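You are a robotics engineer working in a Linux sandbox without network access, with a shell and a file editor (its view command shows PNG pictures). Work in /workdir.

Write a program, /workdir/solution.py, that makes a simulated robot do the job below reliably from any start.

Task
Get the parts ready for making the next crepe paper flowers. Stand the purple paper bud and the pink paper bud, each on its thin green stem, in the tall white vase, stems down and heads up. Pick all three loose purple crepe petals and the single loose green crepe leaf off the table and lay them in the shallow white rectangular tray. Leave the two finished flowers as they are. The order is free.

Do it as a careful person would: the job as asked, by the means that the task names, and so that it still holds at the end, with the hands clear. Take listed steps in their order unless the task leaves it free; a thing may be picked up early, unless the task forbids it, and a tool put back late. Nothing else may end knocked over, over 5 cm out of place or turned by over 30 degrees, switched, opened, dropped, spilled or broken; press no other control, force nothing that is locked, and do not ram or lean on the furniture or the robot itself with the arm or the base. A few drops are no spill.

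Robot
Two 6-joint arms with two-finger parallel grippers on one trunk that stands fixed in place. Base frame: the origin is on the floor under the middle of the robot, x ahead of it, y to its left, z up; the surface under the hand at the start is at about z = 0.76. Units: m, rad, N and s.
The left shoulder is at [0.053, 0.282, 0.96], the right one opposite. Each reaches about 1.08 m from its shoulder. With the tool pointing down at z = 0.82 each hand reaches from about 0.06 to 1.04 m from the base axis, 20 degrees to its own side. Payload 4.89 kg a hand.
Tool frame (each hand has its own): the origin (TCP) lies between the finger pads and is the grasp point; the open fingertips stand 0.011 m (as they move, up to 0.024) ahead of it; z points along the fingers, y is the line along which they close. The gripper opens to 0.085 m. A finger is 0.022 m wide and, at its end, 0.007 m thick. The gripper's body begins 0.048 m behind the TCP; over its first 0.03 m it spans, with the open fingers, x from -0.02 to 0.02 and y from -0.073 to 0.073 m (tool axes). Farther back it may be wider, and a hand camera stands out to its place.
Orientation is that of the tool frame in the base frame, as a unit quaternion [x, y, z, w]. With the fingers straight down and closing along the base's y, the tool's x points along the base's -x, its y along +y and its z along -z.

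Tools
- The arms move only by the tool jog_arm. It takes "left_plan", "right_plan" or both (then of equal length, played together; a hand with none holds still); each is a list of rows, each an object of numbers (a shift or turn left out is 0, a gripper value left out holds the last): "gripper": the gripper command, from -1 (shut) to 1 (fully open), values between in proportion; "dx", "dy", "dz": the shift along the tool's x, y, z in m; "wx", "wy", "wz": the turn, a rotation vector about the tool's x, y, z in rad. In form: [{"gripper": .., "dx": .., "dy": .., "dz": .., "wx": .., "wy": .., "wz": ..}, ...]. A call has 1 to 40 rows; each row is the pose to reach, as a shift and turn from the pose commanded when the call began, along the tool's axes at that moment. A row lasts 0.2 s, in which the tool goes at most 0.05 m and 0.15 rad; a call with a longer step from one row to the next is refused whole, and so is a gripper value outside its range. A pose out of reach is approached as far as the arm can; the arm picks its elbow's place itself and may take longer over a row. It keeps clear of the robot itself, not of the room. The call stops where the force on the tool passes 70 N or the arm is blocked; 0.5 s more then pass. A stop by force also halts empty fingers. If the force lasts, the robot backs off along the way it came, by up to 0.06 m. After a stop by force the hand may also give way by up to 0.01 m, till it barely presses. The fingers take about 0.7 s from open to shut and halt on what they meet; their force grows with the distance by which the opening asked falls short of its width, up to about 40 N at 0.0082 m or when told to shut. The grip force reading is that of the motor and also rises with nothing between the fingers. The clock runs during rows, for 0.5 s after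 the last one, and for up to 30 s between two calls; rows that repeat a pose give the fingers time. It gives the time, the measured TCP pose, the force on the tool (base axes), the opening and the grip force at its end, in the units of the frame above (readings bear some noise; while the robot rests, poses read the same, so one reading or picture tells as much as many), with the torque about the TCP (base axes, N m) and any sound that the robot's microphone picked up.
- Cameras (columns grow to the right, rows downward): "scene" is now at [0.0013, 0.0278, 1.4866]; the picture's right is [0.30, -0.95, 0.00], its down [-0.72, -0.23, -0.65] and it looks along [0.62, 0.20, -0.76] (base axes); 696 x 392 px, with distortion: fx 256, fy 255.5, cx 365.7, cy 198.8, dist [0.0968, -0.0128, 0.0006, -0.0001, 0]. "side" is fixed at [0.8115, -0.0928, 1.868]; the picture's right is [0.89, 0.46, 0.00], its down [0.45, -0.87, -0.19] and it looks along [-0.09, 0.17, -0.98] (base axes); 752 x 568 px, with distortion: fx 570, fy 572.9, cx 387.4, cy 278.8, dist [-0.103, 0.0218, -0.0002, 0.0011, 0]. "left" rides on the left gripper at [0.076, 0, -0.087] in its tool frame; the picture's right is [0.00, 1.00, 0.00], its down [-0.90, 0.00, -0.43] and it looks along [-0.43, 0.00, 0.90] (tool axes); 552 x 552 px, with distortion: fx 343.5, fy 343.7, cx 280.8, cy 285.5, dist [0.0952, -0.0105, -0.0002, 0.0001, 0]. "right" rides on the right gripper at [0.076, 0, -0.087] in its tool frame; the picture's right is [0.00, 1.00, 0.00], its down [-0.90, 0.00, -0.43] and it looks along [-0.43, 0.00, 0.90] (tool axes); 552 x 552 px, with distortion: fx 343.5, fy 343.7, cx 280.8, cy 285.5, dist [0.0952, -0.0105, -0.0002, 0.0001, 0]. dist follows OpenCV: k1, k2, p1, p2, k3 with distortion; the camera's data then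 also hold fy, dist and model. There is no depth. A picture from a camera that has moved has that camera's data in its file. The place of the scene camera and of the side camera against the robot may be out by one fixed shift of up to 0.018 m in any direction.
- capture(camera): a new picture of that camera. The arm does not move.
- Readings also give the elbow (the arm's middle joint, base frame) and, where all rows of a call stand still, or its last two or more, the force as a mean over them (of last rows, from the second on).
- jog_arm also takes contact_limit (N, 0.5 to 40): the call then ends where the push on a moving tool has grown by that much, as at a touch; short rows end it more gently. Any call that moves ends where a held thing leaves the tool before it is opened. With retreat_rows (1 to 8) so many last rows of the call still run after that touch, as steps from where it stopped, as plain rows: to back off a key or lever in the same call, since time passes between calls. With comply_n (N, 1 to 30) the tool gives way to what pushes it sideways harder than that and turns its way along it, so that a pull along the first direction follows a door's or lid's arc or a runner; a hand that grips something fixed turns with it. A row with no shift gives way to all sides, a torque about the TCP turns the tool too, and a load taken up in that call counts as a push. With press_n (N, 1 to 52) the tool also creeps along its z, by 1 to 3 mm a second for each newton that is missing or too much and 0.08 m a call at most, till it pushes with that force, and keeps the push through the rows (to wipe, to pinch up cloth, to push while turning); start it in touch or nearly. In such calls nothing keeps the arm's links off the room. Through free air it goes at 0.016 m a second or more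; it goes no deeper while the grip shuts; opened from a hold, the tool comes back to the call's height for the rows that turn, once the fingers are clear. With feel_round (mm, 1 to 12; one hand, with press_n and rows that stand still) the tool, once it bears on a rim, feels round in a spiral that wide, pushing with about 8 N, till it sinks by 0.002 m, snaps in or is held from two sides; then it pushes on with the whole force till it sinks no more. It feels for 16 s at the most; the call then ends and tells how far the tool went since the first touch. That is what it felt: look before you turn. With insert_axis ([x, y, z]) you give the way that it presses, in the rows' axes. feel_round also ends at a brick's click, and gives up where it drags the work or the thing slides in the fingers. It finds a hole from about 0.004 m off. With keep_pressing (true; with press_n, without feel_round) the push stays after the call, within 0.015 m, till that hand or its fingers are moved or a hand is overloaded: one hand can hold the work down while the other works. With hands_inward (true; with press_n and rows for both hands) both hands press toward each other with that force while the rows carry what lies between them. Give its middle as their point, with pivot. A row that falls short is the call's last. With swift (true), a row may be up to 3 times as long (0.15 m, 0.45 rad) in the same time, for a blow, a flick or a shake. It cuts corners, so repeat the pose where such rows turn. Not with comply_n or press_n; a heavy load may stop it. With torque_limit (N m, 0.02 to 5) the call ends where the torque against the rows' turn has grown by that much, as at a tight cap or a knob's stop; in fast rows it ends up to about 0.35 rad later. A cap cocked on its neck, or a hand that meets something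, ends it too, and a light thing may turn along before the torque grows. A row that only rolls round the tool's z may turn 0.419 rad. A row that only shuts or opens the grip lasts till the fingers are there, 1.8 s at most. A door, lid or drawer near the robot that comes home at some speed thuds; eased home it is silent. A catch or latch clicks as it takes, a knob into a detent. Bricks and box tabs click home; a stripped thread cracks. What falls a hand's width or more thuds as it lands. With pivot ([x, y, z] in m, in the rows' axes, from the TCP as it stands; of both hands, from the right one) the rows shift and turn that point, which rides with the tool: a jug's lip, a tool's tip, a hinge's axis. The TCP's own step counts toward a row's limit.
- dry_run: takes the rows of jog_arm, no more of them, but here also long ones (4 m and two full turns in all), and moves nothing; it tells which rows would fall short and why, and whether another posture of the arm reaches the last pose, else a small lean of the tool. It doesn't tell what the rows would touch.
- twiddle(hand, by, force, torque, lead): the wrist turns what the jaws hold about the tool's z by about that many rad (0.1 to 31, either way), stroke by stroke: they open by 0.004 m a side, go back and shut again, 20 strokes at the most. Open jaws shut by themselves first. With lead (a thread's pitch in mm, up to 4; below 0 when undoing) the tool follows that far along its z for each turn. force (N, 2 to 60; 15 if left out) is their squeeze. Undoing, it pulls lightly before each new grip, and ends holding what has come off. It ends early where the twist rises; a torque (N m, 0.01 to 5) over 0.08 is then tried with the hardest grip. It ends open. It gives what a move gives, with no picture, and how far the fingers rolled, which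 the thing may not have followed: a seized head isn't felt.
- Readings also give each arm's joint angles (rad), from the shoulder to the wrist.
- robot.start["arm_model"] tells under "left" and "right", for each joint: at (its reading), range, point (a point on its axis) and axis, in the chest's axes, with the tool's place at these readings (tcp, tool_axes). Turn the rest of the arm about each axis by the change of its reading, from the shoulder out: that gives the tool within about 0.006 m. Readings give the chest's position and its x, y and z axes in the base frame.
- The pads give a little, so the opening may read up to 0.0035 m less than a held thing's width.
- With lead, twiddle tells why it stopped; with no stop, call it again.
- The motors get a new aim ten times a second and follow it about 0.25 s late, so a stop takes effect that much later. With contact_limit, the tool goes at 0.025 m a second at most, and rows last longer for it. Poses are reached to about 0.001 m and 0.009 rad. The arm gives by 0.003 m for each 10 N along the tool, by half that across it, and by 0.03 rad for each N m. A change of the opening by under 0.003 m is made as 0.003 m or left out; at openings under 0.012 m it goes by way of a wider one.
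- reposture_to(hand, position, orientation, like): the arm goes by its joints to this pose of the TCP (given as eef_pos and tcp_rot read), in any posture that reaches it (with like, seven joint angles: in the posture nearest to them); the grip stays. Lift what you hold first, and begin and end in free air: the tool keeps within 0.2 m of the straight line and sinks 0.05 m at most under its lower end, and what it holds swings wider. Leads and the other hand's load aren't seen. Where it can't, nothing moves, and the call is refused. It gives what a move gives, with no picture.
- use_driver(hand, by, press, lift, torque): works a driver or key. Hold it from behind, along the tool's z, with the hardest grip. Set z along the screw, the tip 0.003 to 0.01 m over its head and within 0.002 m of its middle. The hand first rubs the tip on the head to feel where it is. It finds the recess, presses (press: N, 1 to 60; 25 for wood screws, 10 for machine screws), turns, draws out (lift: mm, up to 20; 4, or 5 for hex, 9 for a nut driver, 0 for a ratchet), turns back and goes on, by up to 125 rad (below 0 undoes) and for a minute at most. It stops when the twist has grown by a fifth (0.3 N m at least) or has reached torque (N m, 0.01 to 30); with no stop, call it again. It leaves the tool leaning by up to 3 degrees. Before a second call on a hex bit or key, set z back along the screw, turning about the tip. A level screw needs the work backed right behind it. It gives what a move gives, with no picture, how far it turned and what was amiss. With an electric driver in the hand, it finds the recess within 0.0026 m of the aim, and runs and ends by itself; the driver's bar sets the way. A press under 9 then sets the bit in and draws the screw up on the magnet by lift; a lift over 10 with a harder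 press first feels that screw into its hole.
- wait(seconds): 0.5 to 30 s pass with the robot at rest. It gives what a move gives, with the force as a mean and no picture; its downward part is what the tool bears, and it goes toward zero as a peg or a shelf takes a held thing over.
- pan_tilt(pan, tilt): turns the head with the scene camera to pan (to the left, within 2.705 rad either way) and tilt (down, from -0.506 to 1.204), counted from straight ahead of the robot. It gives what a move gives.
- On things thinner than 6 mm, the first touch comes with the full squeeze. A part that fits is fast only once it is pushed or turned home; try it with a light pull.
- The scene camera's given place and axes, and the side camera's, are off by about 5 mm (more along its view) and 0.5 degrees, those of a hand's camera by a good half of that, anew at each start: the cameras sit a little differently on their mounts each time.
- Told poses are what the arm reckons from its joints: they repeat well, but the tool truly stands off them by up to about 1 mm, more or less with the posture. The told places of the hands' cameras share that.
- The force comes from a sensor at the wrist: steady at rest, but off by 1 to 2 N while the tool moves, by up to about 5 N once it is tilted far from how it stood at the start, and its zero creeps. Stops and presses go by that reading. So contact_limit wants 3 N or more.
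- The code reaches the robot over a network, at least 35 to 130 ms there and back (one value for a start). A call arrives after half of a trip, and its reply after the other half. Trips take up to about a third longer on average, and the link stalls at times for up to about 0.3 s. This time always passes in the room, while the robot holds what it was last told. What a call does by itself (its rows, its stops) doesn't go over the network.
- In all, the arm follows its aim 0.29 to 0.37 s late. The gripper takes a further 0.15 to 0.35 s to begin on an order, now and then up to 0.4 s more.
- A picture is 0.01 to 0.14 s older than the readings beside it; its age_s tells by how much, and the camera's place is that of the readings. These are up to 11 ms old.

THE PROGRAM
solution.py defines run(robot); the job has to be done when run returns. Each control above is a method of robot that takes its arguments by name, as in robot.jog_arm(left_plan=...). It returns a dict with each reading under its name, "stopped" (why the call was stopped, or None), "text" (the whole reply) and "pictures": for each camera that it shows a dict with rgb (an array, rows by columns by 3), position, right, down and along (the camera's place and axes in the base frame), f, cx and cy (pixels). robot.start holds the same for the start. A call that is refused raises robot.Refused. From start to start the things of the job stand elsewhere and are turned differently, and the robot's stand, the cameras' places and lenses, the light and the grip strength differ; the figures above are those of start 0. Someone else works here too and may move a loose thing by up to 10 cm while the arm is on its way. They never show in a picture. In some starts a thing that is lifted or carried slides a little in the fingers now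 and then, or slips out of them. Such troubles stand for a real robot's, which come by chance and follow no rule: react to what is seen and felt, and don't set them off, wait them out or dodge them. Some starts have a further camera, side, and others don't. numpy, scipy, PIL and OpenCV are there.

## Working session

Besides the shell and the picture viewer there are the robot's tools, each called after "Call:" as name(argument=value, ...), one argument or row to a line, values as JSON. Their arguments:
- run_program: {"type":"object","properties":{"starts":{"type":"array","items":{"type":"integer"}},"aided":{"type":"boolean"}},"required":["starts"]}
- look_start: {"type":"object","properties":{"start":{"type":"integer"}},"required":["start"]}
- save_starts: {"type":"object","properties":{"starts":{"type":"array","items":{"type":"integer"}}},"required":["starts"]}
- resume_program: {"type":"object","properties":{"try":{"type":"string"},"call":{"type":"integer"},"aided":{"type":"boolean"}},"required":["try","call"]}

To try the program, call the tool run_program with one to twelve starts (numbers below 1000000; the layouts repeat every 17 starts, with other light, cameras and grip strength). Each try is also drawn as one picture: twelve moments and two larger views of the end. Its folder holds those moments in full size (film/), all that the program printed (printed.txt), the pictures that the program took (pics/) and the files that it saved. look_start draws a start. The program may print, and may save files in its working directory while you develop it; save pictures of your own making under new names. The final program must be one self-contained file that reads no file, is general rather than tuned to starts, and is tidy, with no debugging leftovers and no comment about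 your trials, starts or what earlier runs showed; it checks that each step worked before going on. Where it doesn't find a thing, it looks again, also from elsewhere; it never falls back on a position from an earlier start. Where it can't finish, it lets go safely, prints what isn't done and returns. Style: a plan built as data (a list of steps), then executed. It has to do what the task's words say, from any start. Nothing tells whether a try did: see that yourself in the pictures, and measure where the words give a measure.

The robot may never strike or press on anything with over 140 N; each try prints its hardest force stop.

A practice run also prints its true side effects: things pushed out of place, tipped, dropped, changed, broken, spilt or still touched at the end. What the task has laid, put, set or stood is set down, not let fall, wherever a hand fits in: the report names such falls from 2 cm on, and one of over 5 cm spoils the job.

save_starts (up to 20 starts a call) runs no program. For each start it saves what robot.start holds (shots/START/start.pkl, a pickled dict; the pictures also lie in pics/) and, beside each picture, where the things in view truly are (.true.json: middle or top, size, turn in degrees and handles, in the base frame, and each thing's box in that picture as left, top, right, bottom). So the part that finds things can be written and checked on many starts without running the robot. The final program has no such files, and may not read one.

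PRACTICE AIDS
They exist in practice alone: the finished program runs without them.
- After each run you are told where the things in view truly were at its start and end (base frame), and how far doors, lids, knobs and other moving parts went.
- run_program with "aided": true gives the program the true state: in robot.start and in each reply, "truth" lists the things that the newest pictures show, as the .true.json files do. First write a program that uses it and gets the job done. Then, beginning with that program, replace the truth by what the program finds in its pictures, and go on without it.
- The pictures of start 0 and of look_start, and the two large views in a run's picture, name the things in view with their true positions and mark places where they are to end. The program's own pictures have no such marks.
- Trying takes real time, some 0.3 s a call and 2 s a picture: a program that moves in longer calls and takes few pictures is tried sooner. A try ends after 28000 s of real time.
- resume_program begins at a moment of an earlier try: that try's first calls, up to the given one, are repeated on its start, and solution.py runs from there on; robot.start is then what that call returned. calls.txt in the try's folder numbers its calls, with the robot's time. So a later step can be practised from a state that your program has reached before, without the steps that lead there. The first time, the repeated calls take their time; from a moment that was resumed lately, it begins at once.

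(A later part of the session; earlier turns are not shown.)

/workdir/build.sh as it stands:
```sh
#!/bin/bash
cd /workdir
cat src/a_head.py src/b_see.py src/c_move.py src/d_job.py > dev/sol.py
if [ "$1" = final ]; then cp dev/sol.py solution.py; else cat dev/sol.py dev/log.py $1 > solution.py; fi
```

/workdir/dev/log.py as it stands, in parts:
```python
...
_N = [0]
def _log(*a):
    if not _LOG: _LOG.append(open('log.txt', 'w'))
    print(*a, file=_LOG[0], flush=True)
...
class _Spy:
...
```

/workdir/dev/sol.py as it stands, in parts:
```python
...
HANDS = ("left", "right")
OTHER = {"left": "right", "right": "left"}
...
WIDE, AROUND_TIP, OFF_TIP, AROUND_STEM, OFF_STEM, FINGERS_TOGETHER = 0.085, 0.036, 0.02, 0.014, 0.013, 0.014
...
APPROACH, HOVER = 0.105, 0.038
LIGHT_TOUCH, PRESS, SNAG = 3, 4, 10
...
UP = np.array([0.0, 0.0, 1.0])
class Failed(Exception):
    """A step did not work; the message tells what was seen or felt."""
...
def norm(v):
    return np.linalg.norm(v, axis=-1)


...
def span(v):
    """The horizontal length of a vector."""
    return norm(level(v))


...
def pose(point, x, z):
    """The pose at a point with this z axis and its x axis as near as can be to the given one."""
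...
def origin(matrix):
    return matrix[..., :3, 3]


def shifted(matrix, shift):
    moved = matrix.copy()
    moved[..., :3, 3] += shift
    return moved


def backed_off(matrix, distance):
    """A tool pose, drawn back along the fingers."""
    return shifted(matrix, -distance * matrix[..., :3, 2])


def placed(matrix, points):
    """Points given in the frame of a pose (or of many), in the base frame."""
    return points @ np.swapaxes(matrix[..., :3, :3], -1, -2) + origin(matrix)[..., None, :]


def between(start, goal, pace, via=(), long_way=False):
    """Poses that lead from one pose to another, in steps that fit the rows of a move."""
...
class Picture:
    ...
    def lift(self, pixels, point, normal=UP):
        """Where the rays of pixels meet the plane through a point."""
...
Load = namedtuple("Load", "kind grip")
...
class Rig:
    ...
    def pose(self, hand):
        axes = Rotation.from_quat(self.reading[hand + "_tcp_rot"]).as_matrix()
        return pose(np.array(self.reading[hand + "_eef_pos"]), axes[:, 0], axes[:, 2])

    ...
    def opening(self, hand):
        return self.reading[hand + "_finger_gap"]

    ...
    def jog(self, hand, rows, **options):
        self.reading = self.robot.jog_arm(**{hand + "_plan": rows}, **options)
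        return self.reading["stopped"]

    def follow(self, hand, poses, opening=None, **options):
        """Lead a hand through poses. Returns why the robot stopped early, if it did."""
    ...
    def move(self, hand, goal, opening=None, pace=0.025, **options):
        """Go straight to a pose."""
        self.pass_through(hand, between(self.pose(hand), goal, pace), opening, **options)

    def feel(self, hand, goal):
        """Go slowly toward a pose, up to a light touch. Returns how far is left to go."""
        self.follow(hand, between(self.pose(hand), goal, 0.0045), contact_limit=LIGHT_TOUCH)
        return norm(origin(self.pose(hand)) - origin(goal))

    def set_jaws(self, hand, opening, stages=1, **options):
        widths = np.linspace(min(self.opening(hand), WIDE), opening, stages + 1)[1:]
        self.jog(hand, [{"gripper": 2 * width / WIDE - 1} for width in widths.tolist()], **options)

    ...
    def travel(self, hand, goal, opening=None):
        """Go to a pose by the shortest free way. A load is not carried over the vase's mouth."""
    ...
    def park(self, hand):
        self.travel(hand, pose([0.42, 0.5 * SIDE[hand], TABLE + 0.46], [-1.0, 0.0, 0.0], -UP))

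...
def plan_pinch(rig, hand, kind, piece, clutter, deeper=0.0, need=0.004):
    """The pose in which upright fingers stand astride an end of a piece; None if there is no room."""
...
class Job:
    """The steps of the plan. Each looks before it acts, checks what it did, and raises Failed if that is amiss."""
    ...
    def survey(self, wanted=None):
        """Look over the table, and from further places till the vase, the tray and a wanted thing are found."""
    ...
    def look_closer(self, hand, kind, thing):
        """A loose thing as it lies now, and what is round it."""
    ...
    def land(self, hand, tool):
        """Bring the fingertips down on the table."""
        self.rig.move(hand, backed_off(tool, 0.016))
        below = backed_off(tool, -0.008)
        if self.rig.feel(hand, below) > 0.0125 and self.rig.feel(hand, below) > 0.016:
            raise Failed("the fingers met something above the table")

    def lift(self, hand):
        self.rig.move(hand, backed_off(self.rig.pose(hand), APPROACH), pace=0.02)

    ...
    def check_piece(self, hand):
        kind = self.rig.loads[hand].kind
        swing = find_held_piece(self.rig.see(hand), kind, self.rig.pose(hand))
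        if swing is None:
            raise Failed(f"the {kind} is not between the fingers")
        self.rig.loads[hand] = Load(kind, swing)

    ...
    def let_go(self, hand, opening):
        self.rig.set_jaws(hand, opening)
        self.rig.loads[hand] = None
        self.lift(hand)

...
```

View /tmp/m.png

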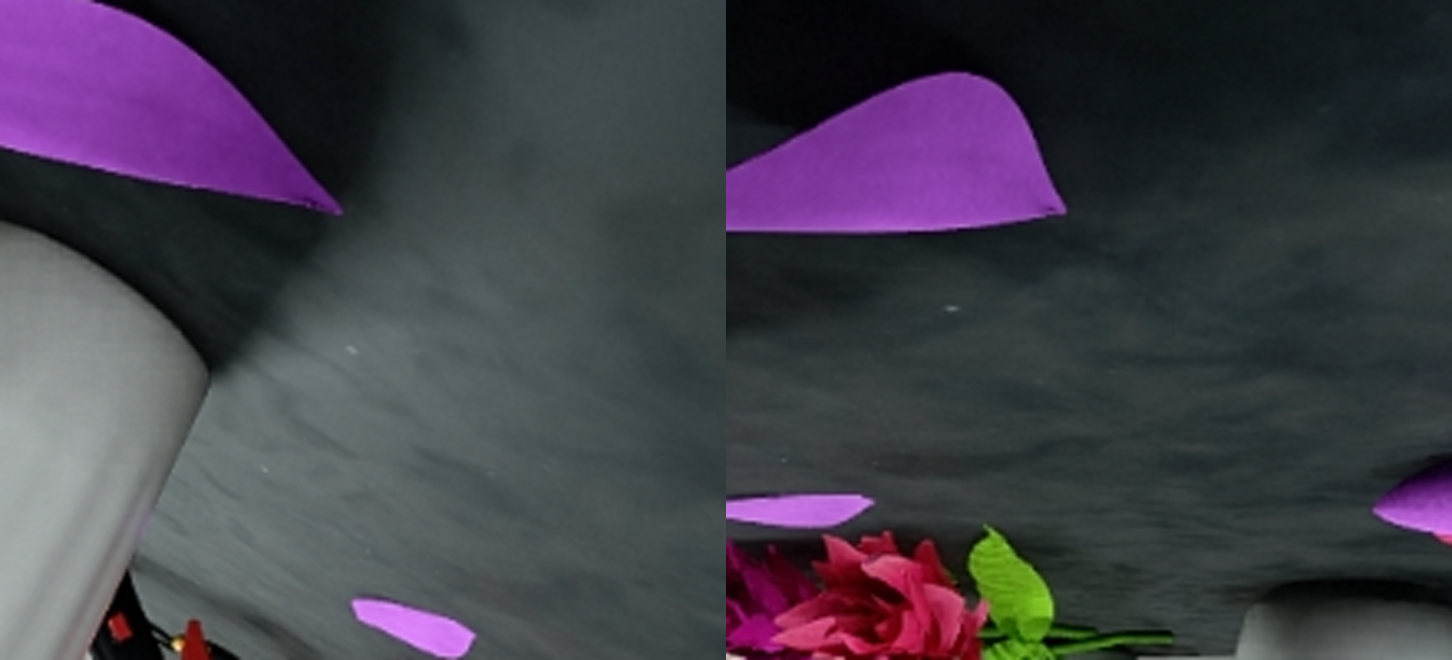

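```bash
cd /workdir; cat > dev/x_two.py <<'E'

import random
PLAN = PLAN[:4]
def _pinch(self, hand, kind):
    rig = self.rig
    gap = random.SystemRandom().choice([0.004, 0.0055, 0.007])
    def truth():
        near = origin(rig.pose(hand))
        T = [t for t in rig.robot.capture(camera=hand)['truth'] if t['name'] == 'crepe ' + kind]
        t = min(T, key=lambda t: norm(np.array(t['centre']) - near))
        loc = placed(np.linalg.inv(rig.pose(hand)), np.array([t['centre']]))[0]
        return f"#{_N[0]} c{(loc*1000).round().astype(int)} o{t['lies_open']} g{rig.opening(hand)*1000:.1f}"
    out = [kind, f'{gap*1000:.1f}']
    rig.set_jaws(hand, gap, stages=2, press_n=PRESS)
    out.append(truth())
    rig.move(hand, backed_off(rig.pose(hand), 0.006), pace=0.003)
    out.append(truth())
    rig.set_jaws(hand, 0.0)
    try:
        rig.move(hand, backed_off(rig.pose(hand), 0.018), pace=0.0045, contact_limit=SNAG)
        rig.loads[hand] = Load(kind, 0.0)
        self.lift(hand)
        out.append(truth())
    finally:
        _log('TWO', ' | '.join(out))
    self.check_piece(hand)
Job.pinch = _pinch
Job.left_to_do = lambda self, failed: []
E
./build.sh dev/x_two.py
```

```text
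(no output)
```

Call:
run_program(
  starts=[182,175,171,186,174],
  aided=true,
)

```text
start 182: the program ran to its end; ended at 250 s after 155 calls; force stops 0; side effects: none; picture: runs/020_start182/film.png
truly, at the start (base frame, m): paper bud middle [0.884, 0.076, 0.767], turned -88.0 degrees; tall vase middle [0.68, -0.151, 0.855], turned 149.0 degrees; paper bud middle [0.925, 0.081, 0.767], turned -91.0 degrees; crepe petal middle [0.837, -0.264, 0.761], its own corners [[0.824, -0.239, 0.762], [0.818, -0.279, 0.762], [0.853, -0.283, 0.762], [0.855, -0.242, 0.762]], 100% lying open; petal tray middle [0.427, 0.141, 0.771], turned 22.0 degrees; crepe petal middle [0.667, -0.018, 0.761], its own corners [[0.641, -0.03, 0.762], [0.681, -0.039, 0.762], [0.687, -0.003, 0.762], [0.646, 0.002, 0.761]], 100% lying open; crepe petal middle [0.763, 0.106, 0.761], its own corners [[0.741, 0.088, 0.762], [0.781, 0.089, 0.762], [0.778, 0.125, 0.762], [0.738, 0.12, 0.761]], 100% lying open; crepe leaf middle [0.6, -0.3, 0.762], its own corners [[0.557, -0.314, 0.76], [0.631, -0.314, 0.76], [0.63, -0.286, 0.766], [0.556, -0.29, 0.766]], 100% lying open
truly, at the end (base frame, m): paper bud middle [0.884, 0.076, 0.767], turned -88.0 degrees; tall vase middle [0.68, -0.151, 0.855], turned 149.0 degrees; paper bud middle [0.925, 0.081, 0.767], turned -91.0 degrees; crepe petal middle [0.428, 0.145, 0.778], its own corners [[0.407, 0.163, 0.776], [0.421, 0.125, 0.771], [0.444, 0.132, 0.77], [0.434, 0.171, 0.773]], 92% lying open; petal tray middle [0.427, 0.141, 0.771], turned 22.0 degrees; crepe petal middle [0.462, 0.156, 0.779], its own corners [[0.441, 0.172, 0.782], [0.459, 0.138, 0.77], [0.476, 0.146, 0.765], [0.461, 0.183, 0.774]], 74%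 lying open; crepe petal middle [0.384, 0.131, 0.772], its own corners [[0.36, 0.143, 0.766], [0.383, 0.109, 0.768], [0.405, 0.122, 0.77], [0.385, 0.157, 0.765]], 91% lying open; crepe leaf middle [0.432, 0.137, 0.769], its own corners [[0.422, 0.095, 0.766], [0.456, 0.159, 0.772], [0.435, 0.171, 0.773], [0.4, 0.106, 0.768]], 100% lying open
truly, parts that move: glue gun switch turns from -12 (shut) to 12 (open) degrees: -12 at the start, -12 to -12 on the way, -12 at the end; glue gun trigger turns from 0 (shut) to 18 (open) degrees: -0 at the start, -0 to -0 on the way, -0 at the end; wire stand turns from 0 (shut) to 95 (open) degrees: 0.1 at the start, 0.1 to 0.1 on the way, 0.1 at the end; pliers handle turns from 0 (shut) to 24 (open) degrees: 12 at the start, 12 to 12 on the way, 12 at the end
The petals and the leaf lie in the tray, and both buds stand in the vase.

start 175: the program ran to its end; ended at 334 s after 216 calls; force stops 0; side effects: none; picture: runs/020_start175/film.png
truly, at the start (base frame, m): paper bud middle [0.834, 0.176, 0.767], turned -88.0 degrees; tall vase middle [0.657, -0.103, 0.855], turned -37.0 degrees; paper bud middle [0.875, 0.181, 0.767], turned -91.0 degrees; crepe petal middle [0.787, -0.164, 0.761], its own corners [[0.774, -0.139, 0.762], [0.768, -0.179, 0.762], [0.803, -0.183, 0.762], [0.805, -0.142, 0.762]], 100% lying open; petal tray middle [0.417, 0.156, 0.771], turned -35.0 degrees; crepe petal middle [0.617, 0.082, 0.761], its own corners [[0.591, 0.071, 0.762], [0.631, 0.061, 0.762], [0.637, 0.097, 0.762], [0.596, 0.102, 0.761]], 100% lying open; crepe petal middle [0.713, 0.206, 0.761], its own corners [[0.691, 0.188, 0.762], [0.731, 0.19, 0.762], [0.728, 0.225, 0.762], [0.688, 0.22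, 0.761]], 100% lying open; crepe leaf middle [0.55, -0.2, 0.762], its own corners [[0.507, -0.214, 0.76], [0.581, -0.213, 0.76], [0.58, -0.186, 0.766], [0.507, -0.19, 0.766]], 100% lying open
truly, at the end (base frame, m): paper bud middle [0.834, 0.176, 0.767], turned -88.0 degrees; tall vase middle [0.657, -0.103, 0.855], turned -37.0 degrees; paper bud middle [0.875, 0.181, 0.767], turned -91.0 degrees; crepe petal middle [0.451, 0.141, 0.775], its own corners [[0.454, 0.116, 0.766], [0.468, 0.153, 0.773], [0.448, 0.162, 0.772], [0.429, 0.127, 0.766]], 85% lying open; petal tray middle [0.417, 0.156, 0.771], turned -35.0 degrees; crepe petal middle [0.416, 0.157, 0.779], its own corners [[0.407, 0.133, 0.773], [0.433, 0.164, 0.768], [0.421, 0.175, 0.77], [0.391, 0.149, 0.778]], 72% lying open; crepe petal middle [0.39, 0.168, 0.772], its own corners [[0.4, 0.142, 0.769], [0.406, 0.182, 0.767], [0.379, 0.187, 0.767], [0.371, 0.147, 0.766]], 93% lying open; crepe leaf middle [0.418, 0.174, 0.77], its own corners [[0.381, 0.205, 0.768], [0.421, 0.143, 0.765], [0.444, 0.159, 0.769], [0.399, 0.217, 0.773]], 100% lying open
truly, parts that move: glue gun trigger turns from 0 (shut) to 18 (open) degrees: -0 at the start, -0 to -0 on the way, -0 at the end; glue gun switch turns from -12 (shut) to 12 (open) degrees: -12 at the start, -12 to -12 on the way, -12 at the end; wire stand turns from 0 (shut) to 95 (open) degrees: 0.1 at the start, 0.1 to 0.1 on the way, 0.1 at the end; pliers handle turns from 0 (shut) to 24 (open) degrees: 12 at the start, 12 to 12 on the way, 12 at the end; top right bits cabinet drawer slides from 0 (shut) to 94 (open) mm: 0 at the start, 0 to 0 on the way, 0 at the end
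leaf: the right hand did not get to its place (stopped in row 2 (right hand): the held thing left the tool; the commanded pose is now the measured one)
petal: the petal is not between the fingers
The petals and the leaf lie in the tray, and both buds stand in the vase.

start 171: the program ran to its end; ended at 290 s after 198 calls; force stops 0; side effects: none; picture: runs/020_start171/film.png
truly, at the start (base frame, m): paper bud middle [0.884, -0.024, 0.767], turned -88.0 degrees; tall vase middle [0.66, -0.251, 0.855], turned -66.0 degrees; paper bud middle [0.925, -0.019, 0.767], turned -91.0 degrees; crepe petal middle [0.837, -0.364, 0.761], its own corners [[0.824, -0.339, 0.762], [0.818, -0.379, 0.762], [0.853, -0.383, 0.762], [0.855, -0.342, 0.762]], 100% lying open; petal tray middle [0.537, 0.05, 0.771], turned -5.0 degrees; crepe petal middle [0.667, -0.118, 0.761], its own corners [[0.641, -0.13, 0.762], [0.681, -0.139, 0.762], [0.687, -0.103, 0.762], [0.646, -0.098, 0.761]], 100% lying open; crepe petal middle [0.763, 0.006, 0.761], its own corners [[0.741, -0.012, 0.762], [0.781, -0.011, 0.762], [0.778, 0.025, 0.762], [0.738, 0.02, 0.761]], 100% lying open; crepe leaf middle [0.6, -0.4, 0.762], its own corners [[0.557, -0.414, 0.76], [0.631, -0.414, 0.76], [0.63, -0.386, 0.766], [0.556, -0.39, 0.766]], 100% lying open
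truly, at the end (base frame, m): paper bud middle [0.884, -0.024, 0.767], turned -88.0 degrees; tall vase middle [0.66, -0.251, 0.855], turned -66.0 degrees; paper bud middle [0.925, -0.019, 0.767], turned -91.0 degrees; crepe petal middle [0.537, 0.044, 0.777], its own corners [[0.527, 0.067, 0.773], [0.531, 0.027, 0.766], [0.544, 0.028, 0.767], [0.548, 0.067, 0.774]], 68% lying open; petal tray middle [0.537, 0.05, 0.771], turned -5.0 degrees; crepe petal middle [0.507, 0.046, 0.774], its own corners [[0.519, 0.023, 0.766], [0.519, 0.064, 0.769], [0.498, 0.064, 0.768], [0.493, 0.024, 0.768]], 83% lying open; crepe petal middle [0.571, 0.033, 0.776], its own corners [[0.578, 0.008, 0.767], [0.588, 0.047, 0.774], [0.565, 0.055, 0.772], [0.55, 0.017, 0.766]], 91% lying open; crepe leaf middle [0.539, 0.057, 0.769], its own corners [[0.495, 0.059, 0.765], [0.566, 0.038, 0.767], [0.573, 0.06, 0.775], [0.502, 0.081, 0.774]], 100% lying open
truly, parts that move: glue gun switch turns from -12 (shut) to 12 (open) degrees: -12 at the start, -12 to -12 on the way, -12 at the end; glue gun trigger turns from 0 (shut) to 18 (open) degrees: -0 at the start, -0 to -0 on the way, -0 at the end; wire stand turns from 0 (shut) to 95 (open) degrees: 0.1 at the start, 0.1 to 0.1 on the way, 0.1 at the end; pliers handle turns from 0 (shut) to 24 (open) degrees: 12 at the start, 12 to 12 on the way, 12 at the end
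petal: the petal is not between the fingers
The petals and the leaf lie in the tray, and both buds stand in the vase.

start 186: the program ran to its end; ended at 288 s after 178 calls; force stops 0; side effects: none; picture: runs/020_start186/film.png
truly, at the start (base frame, m): paper bud middle [0.884, 0.026, 0.767], turned -88.0 degrees; tall vase middle [0.678, -0.233, 0.855], turned -157.0 degrees; paper bud middle [0.925, 0.031, 0.767], turned -91.0 degrees; crepe petal middle [0.837, -0.314, 0.761], its own corners [[0.824, -0.289, 0.762], [0.818, -0.329, 0.762], [0.853, -0.333, 0.762], [0.855, -0.292, 0.762]], 100% lying open; petal tray middle [0.418, 0.096, 0.771], turned -62.0 degrees; crepe petal middle [0.667, -0.068, 0.761], its own corners [[0.641, -0.08, 0.762], [0.681, -0.089, 0.762], [0.687, -0.053, 0.762], [0.646, -0.048, 0.761]], 100% lying open; crepe petal middle [0.763, 0.056, 0.761], its own corners [[0.741, 0.038, 0.762], [0.781, 0.039, 0.762], [0.778, 0.075, 0.762], [0.738, 0.07, 0.761]], 100% lying open; crepe leaf middle [0.6, -0.35, 0.762], its own corners [[0.557, -0.364, 0.76], [0.631, -0.364, 0.76], [0.63, -0.336, 0.766], [0.556, -0.34, 0.766]], 100% lying open
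truly, at the end (base frame, m): paper bud middle [0.884, 0.026, 0.767], turned -88.0 degrees; tall vase middle [0.678, -0.233, 0.855], turned -157.0 degrees; paper bud middle [0.925, 0.031, 0.767], turned -91.0 degrees; crepe petal middle [0.434, 0.059, 0.777], its own corners [[0.416, 0.042, 0.769], [0.454, 0.057, 0.768], [0.446, 0.075, 0.772], [0.407, 0.065, 0.776]], 79% lying open; petal tray middle [0.418, 0.096, 0.771], turned -62.0 degrees; crepe petal middle [0.394, 0.132, 0.777], its own corners [[0.376, 0.112, 0.778], [0.414, 0.125, 0.769], [0.407, 0.145, 0.765], [0.368, 0.138, 0.774]], 79% lying open; crepe petal middle [0.422, 0.096, 0.779], its own corners [[0.407, 0.075, 0.775], [0.438, 0.1, 0.768], [0.43, 0.112, 0.769], [0.396, 0.092, 0.778]], 67% lying open; crepe leaf middle [0.427, 0.089, 0.769], its own corners [[0.385, 0.101, 0.771], [0.447, 0.062, 0.771], [0.459, 0.087, 0.766], [0.392, 0.117, 0.771]], 100% lying open
truly, parts that move: glue gun switch turns from -12 (shut) to 12 (open) degrees: -12 at the start, -12 to -12 on the way, -12 at the end; glue gun trigger turns from 0 (shut) to 18 (open) degrees: -0 at the start, -0 to -0 on the way, -0 at the end; wire stand turns from 0 (shut) to 95 (open) degrees: 0.1 at the start, 0.1 to 0.1 on the way, 0.1 at the end; pliers handle turns from 0 (shut) to 24 (open) degrees: 12 at the start, 12 to 12 on the way, 12 at the end
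petal: the left hand did not get to its place (stopped in row 3 (left hand): the held thing left the tool; the commanded pose is now the measured one)
The petals and the leaf lie in the tray, and both buds stand in the vase.

start 174: the program ran to its end; ended at 211 s after 154 calls; force stops 0; side effects: none; picture: runs/020_start174/film.png
truly, at the start (base frame, m): paper bud middle [0.834, 0.126, 0.767], turned -88.0 degrees; tall vase middle [0.676, -0.106, 0.855], turned -166.0 degrees; paper bud middle [0.875, 0.131, 0.767], turned -91.0 degrees; crepe petal middle [0.787, -0.214, 0.761], its own corners [[0.774, -0.189, 0.762], [0.768, -0.229, 0.762], [0.803, -0.233, 0.762], [0.805, -0.192, 0.762]], 100% lying open; petal tray middle [0.467, 0.1, 0.771], turned -82.0 degrees; crepe petal middle [0.617, 0.032, 0.761], its own corners [[0.591, 0.021, 0.762], [0.631, 0.011, 0.762], [0.637, 0.047, 0.762], [0.596, 0.052, 0.761]], 100% lying open; crepe petal middle [0.713, 0.156, 0.761], its own corners [[0.691, 0.138, 0.762], [0.731, 0.14, 0.762], [0.728, 0.175, 0.762], [0.688, 0.17, 0.761]], 100% lying open; crepe leaf middle [0.55, -0.25, 0.762], its own corners [[0.507, -0.264, 0.76], [0.581, -0.263, 0.76], [0.58, -0.236, 0.766], [0.507, -0.24, 0.766]], 100% lying open
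truly, at the end (base frame, m): paper bud middle [0.834, 0.126, 0.767], turned -88.0 degrees; tall vase middle [0.676, -0.106, 0.855], turned -166.0 degrees; paper bud middle [0.875, 0.131, 0.767], turned -91.0 degrees; crepe petal middle [0.454, 0.131, 0.776], its own corners [[0.441, 0.108, 0.774], [0.476, 0.128, 0.774], [0.464, 0.149, 0.769], [0.428, 0.131, 0.768]], 87% lying open; petal tray middle [0.467, 0.1, 0.771], turned -82.0 degrees; crepe petal middle [0.464, 0.099, 0.777], its own corners [[0.441, 0.086, 0.772], [0.481, 0.089, 0.767], [0.481, 0.113, 0.772], [0.441, 0.113, 0.779]], 89% lying open; crepe petal middle [0.478, 0.067, 0.772], its own corners [[0.459, 0.047, 0.767], [0.499, 0.058, 0.766], [0.492, 0.084, 0.768], [0.452, 0.076, 0.768]], 97% lying open; crepe leaf middle [0.462, 0.103, 0.769], its own corners [[0.454, 0.06, 0.764], [0.486, 0.126, 0.77], [0.464, 0.137, 0.774], [0.432, 0.07, 0.77]], 100% lying open
truly, parts that move: glue gun switch turns from -12 (shut) to 12 (open) degrees: -12 at the start, -12 to -12 on the way, -12 at the end; glue gun trigger turns from 0 (shut) to 18 (open) degrees: -0 at the start, -0 to -0 on the way, -0 at the end; wire stand turns from 0 (shut) to 95 (open) degrees: 0.1 at the start, 0.1 to 0.1 on the way, 0.1 at the end; pliers handle turns from 0 (shut) to 24 (open) degrees: 12 at the start, 12 to 12 on the way, 12 at the end; top right bits cabinet drawer slides from 0 (shut) to 94 (open) mm: 0 at the start, 0 to 0 on the way, 0 at the end
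The petals and the leaf lie in the tray, and both buds stand in the vase.
```

```bash
cd /workdir; grep -h TWO runs/020*/log.txt | sort
```

```text
TWO leaf | 4.0 | #38 c[67 -1 16] o0.94 g4.0 | #40 c[67 -1 17] o0.95 g4.0 | #44 c[66 -8 15] o0.94 g1.6
TWO leaf | 4.0 | #39 c[67 -6 17] o0.97 g3.6 | #41 c[67 -5 24] o1.0 g4.1 | #45 c[ 65 -15  24] o0.95 g1.5
TWO leaf | 4.0 | #65 c[40 40  8] o0.62 g4.0 | #67 c[35 45 15] o0.8 g3.6 | #71 c[32 44 19] o0.74 g1.2
TWO leaf | 7.0 | #38 c[67  1 18] o1.0 g7.0 | #40 c[67  0 22] o1.0 g6.6 | #44 c[65 -8 24] o1.0 g1.6
TWO leaf | 7.0 | #40 c[74 -2 19] o1.0 g6.0 | #42 c[74 -2 24] o1.0 g6.4 | #46 c[74 -2 19] o0.96 g1.2
TWO petal | 4.0 | #131 c[41  0  6] o0.62 g2.0 | #133 c[41  0  7] o0.61 g2.0 | #137 c[42  0  7] o0.59 g1.2
TWO petal | 4.0 | #135 c[43 -2  8] o0.83 g3.1 | #137 c[46 -4 18] o0.92 g3.1 | #141 c[46 -2 17] o0.73 g1.6
TWO petal | 4.0 | #196 c[40  3 10] o0.6 g2.4 | #198 c[41  2 10] o0.59 g2.4 | #202 c[41 -1 10] o0.51 g1.2
TWO petal | 4.0 | #67 c[41 -6  7] o0.74 g3.1 | #69 c[45 -6 17] o0.84 g3.5 | #73 c[44 -5 16] o0.74 g1.6
TWO petal | 4.0 | #67 c[42 -6  7] o0.76 g2.8 | #69 c[44 -7 15] o0.87 g3.2 | #73 c[45 -6 15] o0.79 g1.3
TWO petal | 4.0 | #95 c[42 -5  8] o0.65 g2.8 | #97 c[45 -4 16] o0.76 g3.2 | #101 c[45 -1 16] o0.67 g1.3
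TWO petal | 5.5 | #102 c[40  3  7] o0.75 g4.0 | #104 c[43  4 16] o0.82 g4.0 | #108 c[43  4 16] o0.68 g1.2
TWO petal | 5.5 | #104 c[41 -1  7] o0.75 g2.7 | #106 c[42 -3  9] o0.7 g2.7 | #110 c[42 -2  8] o0.64 g1.2
TWO petal | 5.5 | #105 c[44 -4 12] o0.82 g5.2 | #107 c[48 -4 21] o0.92 g5.6 | #111 c[48  0 21] o0.82 g1.2
TWO petal | 5.5 | #135 c[48 -8 15] o0.81 g5.2 | #137 c[48 -8 20] o0.8 g5.2 | #141 c[47  5 20] o0.79 g0.0
TWO petal | 5.5 | #159 c[37 -4 10] o0.52 g3.6 | #161 c[37 -4  9] o0.53 g3.6 | #165 c[37 -3  9] o0.45 g1.2
TWO petal | 5.5 | #173 c[36  0 11] o0.62 g5.6 | #175 c[36  0 12] o0.61 g5.6 | #179 c[37 -3 12] o0.46 g1.3
TWO petal | 5.5 | #95 c[42 -1 10] o0.71 g4.7 | #97 c[46 -1 17] o0.82 g5.1 | #101 c[46 -2 16] o0.59 g1.2
TWO petal | 7.0 | #134 c[41  1  7] o0.81 g5.6 | #136 c[44  0 19] o0.92 g5.2 | #140 c[44  1 18] o0.71 g1.6
TWO petal | 7.0 | #139 c[50 -5 16] o0.89 g7.2 | #141 c[49 -5 23] o0.91 g7.2 | #145 c[49 -6 22] o0.83 g0.0
TWO petal | 7.0 | #166 c[44 -1 12] o0.97 g7.2 | #168 c[47 -2 27] o1.0 g6.8 | #172 c[ 48  -1 150] o1.0 g0.0
TWO petal | 7.0 | #66 c[44  0  9] o0.93 g6.4 | #68 c[47 -1 22] o1.0 g6.0 | #72 c[46 -3 17] o0.78 g1.6
```

```bash
cd /workdir; cat > dev/x_many.py <<'E'

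import random
def run(robot):
    robot = _Spy(robot)
    job = Job(robot); rig = job.rig
    job.survey()
    petals = sorted(job.scene.loose['petal'], key=lambda p: -p.middle[1])[:2]
    modes = ['A', 'B']; random.SystemRandom().shuffle(modes)
    for kind, piece, mode in zip(['petal', 'petal', 'leaf'], petals + job.scene.loose['leaf'][:1], modes + modes[:1]):
        hand = min(HANDS, key=lambda hand: span(piece.middle - rig.arms[hand].base))
        rig.park(OTHER[hand]); out = []
        try:
            for look in range(6):
                piece, clutter = job.look_closer(hand, kind, piece)
                tool = plan_pinch(rig, hand, kind, piece, clutter, 0.0)
                if tool is None: break
                rig.travel(hand, backed_off(tool, APPROACH), AROUND_TIP)
                job.land(hand, tool)
                for n in range(6):
                    z0 = rig.pose(hand)[2, 3]
                    if mode == 'A':
                        rig.set_jaws(hand, 0.0, stages=2, press_n=PRESS)
                        stop = rig.follow(hand, between(rig.pose(hand), backed_off(rig.pose(hand), 0.018), 0.0045), contact_limit=SNAG)
                    else:
                        stop = rig.jog(hand, [{'gripper': -1.0}] + [{'dz': -0.0045 * k} for k in (1, 2, 3, 4)], contact_limit=SNAG)
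                    out.append(('SNAG#%d:%s' % (_N[0], stop[25:60]) if stop else '%.1f' % (1000 * rig.opening(hand))))
                    if stop and 'force' in stop: raise Failed('snag')
                    held = rig.opening(hand) > 0.0008
                    rig.feel(hand, shifted(tool, (0.003 if n == 5 or not held else -0.006) * UP))
                    if n == 5 or not held: break
                    rig.set_jaws(hand, AROUND_TIP, press_n=3)
                job.let_go(hand, OFF_TIP); out.append('/')
        except Failed as e:
            out.append(str(e)[:40]); job.let_go(hand, OFF_TIP)
        _log('MANY', mode, kind, ' '.join(out))
E
./build.sh dev/x_many.py
```

```text
(no output)
```

Call:
run_program(
  starts=[182,183,180,186,179,173],
)

```text
start 182: the program ran to its end; ended at 494 s after 271 calls; force stops 0; side effects: none; picture: runs/021_start182/film.png
truly, at the start (base frame, m): paper bud middle [0.884, 0.076, 0.767], turned -88.0 degrees; tall vase middle [0.68, -0.151, 0.855], turned 149.0 degrees; paper bud middle [0.925, 0.081, 0.767], turned -91.0 degrees; crepe petal middle [0.837, -0.264, 0.761], its own corners [[0.824, -0.239, 0.762], [0.818, -0.279, 0.762], [0.853, -0.283, 0.762], [0.855, -0.242, 0.762]], 100% lying open; petal tray middle [0.427, 0.141, 0.771], turned 22.0 degrees; crepe petal middle [0.667, -0.018, 0.761], its own corners [[0.641, -0.03, 0.762], [0.681, -0.039, 0.762], [0.687, -0.003, 0.762], [0.646, 0.002, 0.761]], 100% lying open; crepe petal middle [0.763, 0.106, 0.761], its own corners [[0.741, 0.088, 0.762], [0.781, 0.089, 0.762], [0.778, 0.125, 0.762], [0.738, 0.12, 0.761]], 100% lying open; crepe leaf middle [0.6, -0.3, 0.762], its own corners [[0.557, -0.314, 0.76], [0.631, -0.314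, 0.76], [0.63, -0.286, 0.766], [0.556, -0.29, 0.766]], 100% lying open
truly, at the end (base frame, m): paper bud middle [0.884, 0.076, 0.767], turned -88.0 degrees; tall vase middle [0.68, -0.151, 0.855], turned 149.0 degrees; paper bud middle [0.925, 0.081, 0.767], turned -91.0 degrees; crepe petal middle [0.837, -0.264, 0.761], its own corners [[0.824, -0.239, 0.762], [0.818, -0.279, 0.762], [0.853, -0.283, 0.762], [0.855, -0.242, 0.762]], 100% lying open; petal tray middle [0.427, 0.141, 0.771], turned 22.0 degrees; crepe petal middle [0.67, -0.061, 0.771], its own corners [[0.654, -0.082, 0.765], [0.69, -0.062, 0.763], [0.682, -0.045, 0.763], [0.644, -0.06, 0.765]], 77% lying open; crepe petal middle [0.761, 0.104, 0.774], its own corners [[0.739, 0.094, 0.767], [0.779, 0.103, 0.764], [0.777, 0.111, 0.764], [0.737, 0.109, 0.767]], 50% lying open; crepe leaf middle [0.616, -0.342, 0.766], its own corners [[0.588, -0.376, 0.762], [0.649, -0.334, 0.767], [0.635, -0.314, 0.768], [0.574, -0.355, 0.765]], 100% lying open; glue gun switch middle [0.773, -0.522, 0.797], turned to -12.0 degrees (shut -12.0, open 12.0); magenta paper flower middle [1.006, -0.374, 0.793], turned -90.0 degrees; glue gun middle [0.813, -0.538, 0.821], turned -90.0 degrees; pink paper flower middle [1.025, -0.311, 0.792], turned -90.0 degrees; glue gun trigger middle [0.83, -0.538, 0.795], turned to -0.0 degrees (shut 0.0, open 18.0)
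truly, parts that move: glue gun switch turns from -12 (shut) to 12 (open) degrees: -12 at the start, -12 to -12 on the way, -12 at the end; glue gun trigger turns from 0 (shut) to 18 (open) degrees: -0 at the start, -0 to -0 on the way, -0 at the end; wire stand turns from 0 (shut) to 95 (open) degrees: 0.1 at the start, 0.1 to 0.1 on the way, 0.1 at the end; pliers handle turns from 0 (shut) to 24 (open) degrees: 12 at the start, 12 to 12 on the way, 12 at the end

start 183: the program ran to its end; ended at 437 s after 248 calls; force stops 0; side effects: none; picture: runs/021_start183/film.png
truly, at the start (base frame, m): paper bud middle [0.784, 0.026, 0.767], turned -88.0 degrees; tall vase middle [0.425, -0.149, 0.855], turned -15.0 degrees; paper bud middle [0.825, 0.031, 0.767], turned -91.0 degrees; crepe petal middle [0.737, -0.314, 0.761], its own corners [[0.724, -0.289, 0.762], [0.718, -0.329, 0.762], [0.753, -0.333, 0.762], [0.755, -0.292, 0.762]], 100% lying open; petal tray middle [0.486, 0.072, 0.771], turned -113.0 degrees; crepe petal middle [0.567, -0.068, 0.761], its own corners [[0.541, -0.08, 0.762], [0.581, -0.089, 0.762], [0.587, -0.053, 0.762], [0.546, -0.048, 0.761]], 100% lying open; crepe petal middle [0.663, 0.056, 0.761], its own corners [[0.641, 0.038, 0.762], [0.681, 0.039, 0.762], [0.678, 0.075, 0.762], [0.638, 0.07, 0.761]], 100% lying open; crepe leaf middle [0.5, -0.35, 0.762], its own corners [[0.457, -0.364, 0.76], [0.531, -0.364, 0.76], [0.53, -0.336, 0.766], [0.456, -0.34, 0.766]], 100% lying open
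truly, at the end (base frame, m): paper bud middle [0.784, 0.026, 0.767], turned -88.0 degrees; tall vase middle [0.425, -0.149, 0.855], turned -15.0 degrees; paper bud middle [0.825, 0.031, 0.767], turned -91.0 degrees; crepe petal middle [0.737, -0.314, 0.761], its own corners [[0.724, -0.289, 0.762], [0.718, -0.329, 0.762], [0.753, -0.333, 0.762], [0.755, -0.292, 0.762]], 100% lying open; petal tray middle [0.486, 0.072, 0.771], turned -113.0 degrees; crepe petal middle [0.567, -0.087, 0.771], its own corners [[0.55, -0.107, 0.763], [0.587, -0.089, 0.765], [0.58, -0.071, 0.765], [0.541, -0.083, 0.763]], 81% lying open; crepe petal middle [0.66, 0.052, 0.773], its own corners [[0.638, 0.041, 0.763], [0.678, 0.046, 0.767], [0.678, 0.059, 0.767], [0.637, 0.06, 0.763]], 62% lying open; crepe leaf middle [0.514, -0.385, 0.765], its own corners [[0.485, -0.419, 0.766], [0.544, -0.375, 0.772], [0.532, -0.357, 0.766], [0.472, -0.398, 0.761]], 100% lying open; magenta paper flower middle [0.906, -0.424, 0.793], turned -90.0 degrees; pink paper flower middle [0.925, -0.361, 0.792], turned -90.0 degrees; glue gun middle [0.713, -0.588, 0.821], turned -90.0 degrees; glue gun trigger middle [0.73, -0.588, 0.795], turned to -0.0 degrees (shut 0.0, open 18.0); crumpled paper scrap middle [0.967, -0.182, 0.772], turned 10.0 degrees
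truly, parts that move: top right bits cabinet drawer slides from 0 (shut) to 94 (open) mm: 0 at the start, 0 to 0 on the way, 0 at the end; glue gun trigger turns from 0 (shut) to 18 (open) degrees: -0 at the start, -0 to -0 on the way, -0 at the end; glue gun switch turns from -12 (shut) to 12 (open) degrees: -12 at the start, -12 to -12 on the way, -12 at the end; wire stand turns from 0 (shut) to 95 (open) degrees: 0.1 at the start, 0.1 to 0.1 on the way, 0.1 at the end

start 180: the program ran to its end; ended at 520 s after 301 calls; force stops 0; side effects: none; picture: runs/021_start180/film.png
truly, at the start (base frame, m): paper bud middle [0.834, 0.126, 0.767], turned -88.0 degrees; tall vase middle [0.726, -0.331, 0.855], turned -104.0 degrees; paper bud middle [0.875, 0.131, 0.767], turned -91.0 degrees; crepe petal middle [0.787, -0.214, 0.761], its own corners [[0.774, -0.189, 0.762], [0.768, -0.229, 0.762], [0.803, -0.233, 0.762], [0.805, -0.192, 0.762]], 100% lying open; petal tray middle [0.482, -0.087, 0.771], turned 77.0 degrees; crepe petal middle [0.617, 0.032, 0.761], its own corners [[0.591, 0.02, 0.762], [0.631, 0.011, 0.762], [0.637, 0.047, 0.762], [0.596, 0.052, 0.761]], 100% lying open; crepe petal middle [0.713, 0.156, 0.761], its own corners [[0.691, 0.138, 0.762], [0.732, 0.139, 0.762], [0.728, 0.175, 0.762], [0.688, 0.17, 0.761]], 100% lying open; crepe leaf middle [0.55, -0.25, 0.762], its own corners [[0.507, -0.264, 0.76], [0.581, -0.264, 0.76], [0.58, -0.236, 0.766], [0.506, -0.24, 0.766]], 100% lying open
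truly, at the end (base frame, m): paper bud middle [0.834, 0.126, 0.767], turned -88.0 degrees; tall vase middle [0.726, -0.331, 0.855], turned -104.0 degrees; paper bud middle [0.875, 0.131, 0.767], turned -91.0 degrees; crepe petal middle [0.787, -0.214, 0.761], its own corners [[0.774, -0.189, 0.762], [0.768, -0.229, 0.762], [0.803, -0.233, 0.762], [0.805, -0.192, 0.762]], 100% lying open; petal tray middle [0.482, -0.087, 0.771], turned 77.0 degrees; crepe petal middle [0.612, 0.028, 0.766], its own corners [[0.588, 0.036, 0.761], [0.628, 0.043, 0.765], [0.63, 0.027, 0.778], [0.591, 0.013, 0.775]], 71% lying open; crepe petal middle [0.711, 0.167, 0.773], its own corners [[0.688, 0.161, 0.763], [0.729, 0.158, 0.766], [0.73, 0.17, 0.766], [0.691, 0.182, 0.764]], 62% lying open; crepe leaf middle [0.552, -0.262, 0.764], its own corners [[0.515, -0.285, 0.76], [0.586, -0.265, 0.764], [0.579, -0.242, 0.77], [0.508, -0.262, 0.766]], 100% lying open; magenta paper flower middle [0.956, -0.324, 0.793], turned -90.0 degrees; pink paper flower middle [0.975, -0.261, 0.792], turned -90.0 degrees; glue gun middle [0.763, -0.488, 0.821], turned -90.0 degrees; glue gun trigger middle [0.78, -0.488, 0.795], turned to -0.0 degrees (shut 0.0, open 18.0); crumpled paper scrap middle [1.017, -0.082, 0.772], turned 10.0 degrees
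truly, parts that move: top right bits cabinet drawer slides from 0 (shut) to 94 (open) mm: 0 at the start, 0 to 0 on the way, 0 at the end; glue gun switch turns from -12 (shut) to 12 (open) degrees: -12 at the start, -12 to -12 on the way, -12 at the end; glue gun trigger turns from 0 (shut) to 18 (open) degrees: -0 at the start, -0 to -0 on the way, -0 at the end; wire stand turns from 0 (shut) to 95 (open) degrees: 0.1 at the start, 0.1 to 0.1 on the way, 0.1 at the end

start 186: the program ran to its end; ended at 210 s after 107 calls; force stops 0; side effects: none; picture: runs/021_start186/film.png
truly, at the start (base frame, m): paper bud middle [0.884, 0.026, 0.767], turned -88.0 degrees; tall vase middle [0.678, -0.233, 0.855], turned -157.0 degrees; paper bud middle [0.925, 0.031, 0.767], turned -91.0 degrees; crepe petal middle [0.837, -0.314, 0.761], its own corners [[0.824, -0.289, 0.762], [0.818, -0.329, 0.762], [0.853, -0.333, 0.762], [0.855, -0.292, 0.762]], 100% lying open; petal tray middle [0.418, 0.096, 0.771], turned -62.0 degrees; crepe petal middle [0.667, -0.068, 0.761], its own corners [[0.641, -0.08, 0.762], [0.681, -0.089, 0.762], [0.687, -0.053, 0.762], [0.646, -0.048, 0.761]], 100% lying open; crepe petal middle [0.763, 0.056, 0.761], its own corners [[0.741, 0.038, 0.762], [0.781, 0.039, 0.762], [0.778, 0.075, 0.762], [0.738, 0.07, 0.761]], 100% lying open; crepe leaf middle [0.6, -0.35, 0.762], its own corners [[0.557, -0.364, 0.76], [0.631, -0.364, 0.76], [0.63, -0.336, 0.766], [0.556, -0.34, 0.766]], 100% lying open
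truly, at the end (base frame, m): paper bud middle [0.884, 0.026, 0.767], turned -88.0 degrees; tall vase middle [0.678, -0.233, 0.855], turned -157.0 degrees; paper bud middle [0.925, 0.031, 0.767], turned -91.0 degrees; crepe petal middle [0.837, -0.314, 0.761], its own corners [[0.824, -0.289, 0.762], [0.818, -0.329, 0.762], [0.853, -0.333, 0.762], [0.855, -0.292, 0.762]], 100% lying open; petal tray middle [0.418, 0.096, 0.771], turned -62.0 degrees; crepe petal middle [0.698, -0.033, 0.769], its own corners [[0.687, -0.008, 0.764], [0.683, -0.049, 0.763], [0.708, -0.052, 0.762], [0.714, -0.011, 0.764]], 90% lying open; crepe petal middle [0.76, 0.057, 0.771], its own corners [[0.755, 0.032, 0.762], [0.78, 0.064, 0.766], [0.765, 0.077, 0.766], [0.736, 0.049, 0.763]], 80% lying open; crepe leaf middle [0.601, -0.352, 0.765], its own corners [[0.559, -0.364, 0.766], [0.632, -0.363, 0.765], [0.629, -0.335, 0.762], [0.556, -0.346, 0.767]], 100% lying open; glue gun middle [0.813, -0.588, 0.821], turned -90.0 degrees; glue gun trigger middle [0.83, -0.588, 0.795], turned to -0.0 degrees (shut 0.0, open 18.0); magenta paper flower middle [1.006, -0.424, 0.793], turned -90.0 degrees; pink paper flower middle [1.025, -0.361, 0.792], turned -90.0 degrees
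truly, parts that move: glue gun trigger turns from 0 (shut) to 18 (open) degrees: -0 at the start, -0 to -0 on the way, -0 at the end; glue gun switch turns from -12 (shut) to 12 (open) degrees: -12 at the start, -12 to -12 on the way, -12 at the end; wire stand turns from 0 (shut) to 95 (open) degrees: 0.1 at the start, 0.1 to 0.1 on the way, 0.1 at the end

start 179: the program ran to its end; ended at 272 s after 162 calls; force stops 0; side effects: none; picture: runs/021_start179/film.png
truly, at the start (base frame, m): paper bud middle [0.784, -0.024, 0.767], turned -88.0 degrees; tall vase middle [0.858, -0.219, 0.855], turned 176.0 degrees; paper bud middle [0.825, -0.019, 0.767], turned -91.0 degrees; crepe petal middle [0.737, -0.364, 0.761], its own corners [[0.724, -0.339, 0.762], [0.718, -0.379, 0.762], [0.753, -0.383, 0.762], [0.755, -0.342, 0.762]], 100% lying open; petal tray middle [0.524, -0.248, 0.771], turned -12.0 degrees; crepe petal middle [0.567, -0.118, 0.761], its own corners [[0.541, -0.129, 0.762], [0.581, -0.139, 0.762], [0.587, -0.103, 0.762], [0.546, -0.098, 0.761]], 100% lying open; crepe petal middle [0.663, 0.006, 0.761], its own corners [[0.641, -0.012, 0.762], [0.681, -0.01, 0.762], [0.678, 0.025, 0.762], [0.638, 0.02, 0.761]], 100% lying open; crepe leaf middle [0.5, -0.4, 0.762], its own corners [[0.457, -0.414, 0.76], [0.531, -0.413, 0.76], [0.53, -0.386, 0.766], [0.457, -0.39, 0.766]], 100% lying open; glue gun switch middle [0.673, -0.622, 0.797], turned to -12.0 degrees (shut -12.0, open 12.0); glue gun middle [0.713, -0.638, 0.821], turned -90.0 degrees
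truly, at the end (base frame, m): paper bud middle [0.784, -0.024, 0.767], turned -88.0 degrees; tall vase middle [0.858, -0.219, 0.855], turned 176.0 degrees; paper bud middle [0.825, -0.019, 0.767], turned -91.0 degrees; crepe petal middle [0.737, -0.364, 0.761], its own corners [[0.724, -0.339, 0.762], [0.718, -0.379, 0.762], [0.753, -0.383, 0.762], [0.755, -0.342, 0.762]], 100% lying open; petal tray middle [0.524, -0.248, 0.771], turned -12.0 degrees; crepe petal middle [0.566, -0.117, 0.772], its own corners [[0.545, -0.131, 0.766], [0.584, -0.123, 0.763], [0.582, -0.106, 0.763], [0.542, -0.109, 0.766]], 71% lying open; crepe petal middle [0.67, -0.014, 0.77], its own corners [[0.651, -0.032, 0.765], [0.689, -0.018, 0.764], [0.684, 0.0, 0.763], [0.644, -0.009, 0.765]], 75% lying open; crepe leaf middle [0.512, -0.438, 0.766], its own corners [[0.48, -0.467, 0.76], [0.544, -0.432, 0.766], [0.534, -0.416, 0.774], [0.468, -0.446, 0.767]], 98% lying open; magenta paper flower middle [0.906, -0.474, 0.793], turned -90.0 degrees; glue gun middle [0.713, -0.638, 0.821], turned -90.0 degrees; glue gun trigger middle [0.73, -0.638, 0.795], turned to -0.0 degrees (shut 0.0, open 18.0); pink paper flower middle [0.925, -0.411, 0.792], turned -90.0 degrees
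truly, parts that move: glue gun switch turns from -12 (shut) to 12 (open) degrees: -12 at the start, -12 to -12 on the way, -12 at the end; top right bits cabinet drawer slides from 0 (shut) to 94 (open) mm: 0 at the start, 0 to 0 on the way, 0 at the end; glue gun trigger turns from 0 (shut) to 18 (open) degrees: -0 at the start, -0 to -0 on the way, -0 at the end; pliers handle turns from 0 (shut) to 24 (open) degrees: 12 at the start, 12 to 12 on the way, 12 at the end

start 173: the program ran to its end; ended at 471 s after 268 calls; force stops 0; side effects: none; picture: runs/021_start173/film.png
truly, at the start (base frame, m): paper bud middle [0.884, 0.076, 0.767], turned -88.0 degrees; tall vase middle [0.784, -0.054, 0.855], turned 74.0 degrees; paper bud middle [0.925, 0.081, 0.767], turned -91.0 degrees; crepe petal middle [0.837, -0.264, 0.761], its own corners [[0.824, -0.239, 0.762], [0.818, -0.279, 0.762], [0.853, -0.283, 0.762], [0.855, -0.242, 0.762]], 100% lying open; petal tray middle [0.449, 0.13, 0.771], turned 52.0 degrees; crepe petal middle [0.667, -0.018, 0.761], its own corners [[0.641, -0.029, 0.762], [0.681, -0.039, 0.762], [0.687, -0.003, 0.762], [0.646, 0.002, 0.761]], 100% lying open; crepe petal middle [0.763, 0.106, 0.761], its own corners [[0.741, 0.088, 0.762], [0.781, 0.09, 0.762], [0.778, 0.125, 0.762], [0.738, 0.12, 0.761]], 100% lying open; crepe leaf middle [0.6, -0.3, 0.762], its own corners [[0.557, -0.314, 0.76], [0.631, -0.313, 0.76], [0.63, -0.286, 0.766], [0.557, -0.29, 0.766]], 100% lying open
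truly, at the end (base frame, m): paper bud middle [0.884, 0.076, 0.767], turned -88.0 degrees; tall vase middle [0.784, -0.054, 0.855], turned 74.0 degrees; paper bud middle [0.925, 0.081, 0.767], turned -91.0 degrees; crepe petal middle [0.837, -0.264, 0.761], its own corners [[0.824, -0.239, 0.762], [0.818, -0.279, 0.762], [0.853, -0.283, 0.762], [0.855, -0.242, 0.762]], 100% lying open; petal tray middle [0.449, 0.13, 0.771], turned 52.0 degrees; crepe petal middle [0.667, -0.018, 0.761], its own corners [[0.641, -0.029, 0.762], [0.681, -0.039, 0.762], [0.687, -0.003, 0.762], [0.646, 0.002, 0.761]], 100% lying open; crepe petal middle [0.771, 0.073, 0.771], its own corners [[0.757, 0.052, 0.765], [0.791, 0.074, 0.764], [0.782, 0.09, 0.764], [0.745, 0.073, 0.764]], 79% lying open; crepe leaf middle [0.64, -0.354, 0.766], its own corners [[0.622, -0.394, 0.76], [0.668, -0.337, 0.766], [0.65, -0.322, 0.771], [0.603, -0.379, 0.767]], 100% lying open; magenta paper flower middle [1.006, -0.374, 0.793], turned -90.0 degrees; pink paper flower middle [1.025, -0.311, 0.792], turned -90.0 degrees; glue gun middle [0.813, -0.538, 0.821], turned -90.0 degrees; glue gun trigger middle [0.83, -0.538, 0.795], turned to -0.0 degrees (shut 0.0, open 18.0); crumpled paper scrap middle [1.067, -0.131, 0.772], turned 10.0 degrees; crumpled paper scrap middle [1.085, -0.159, 0.772], turned -90.0 degrees; scrap dish middle [1.085, -0.14, 0.78], turned -90.0 degrees
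truly, parts that move: second third bits cabinet drawer slides from 0 (shut) to 94 (open) mm: 0 at the start, 0 to 0 on the way, 0 at the end; second right bits cabinet drawer slides from 0 (shut) to 94 (open) mm: 0 at the start, 0 to 0 on the way, 0 at the end; glue gun trigger turns from 0 (shut) to 18 (open) degrees: -0 at the start, -0 to -0 on the way, -0 at the end; glue gun switch turns from -12 (shut) to 12 (open) degrees: -12 at the start, -12 to -12 on the way, -12 at the end; wire stand turns from 0 (shut) to 95 (open) degrees: 0.1 at the start, 0.1 to 0.1 on the way, 0.1 at the end
```

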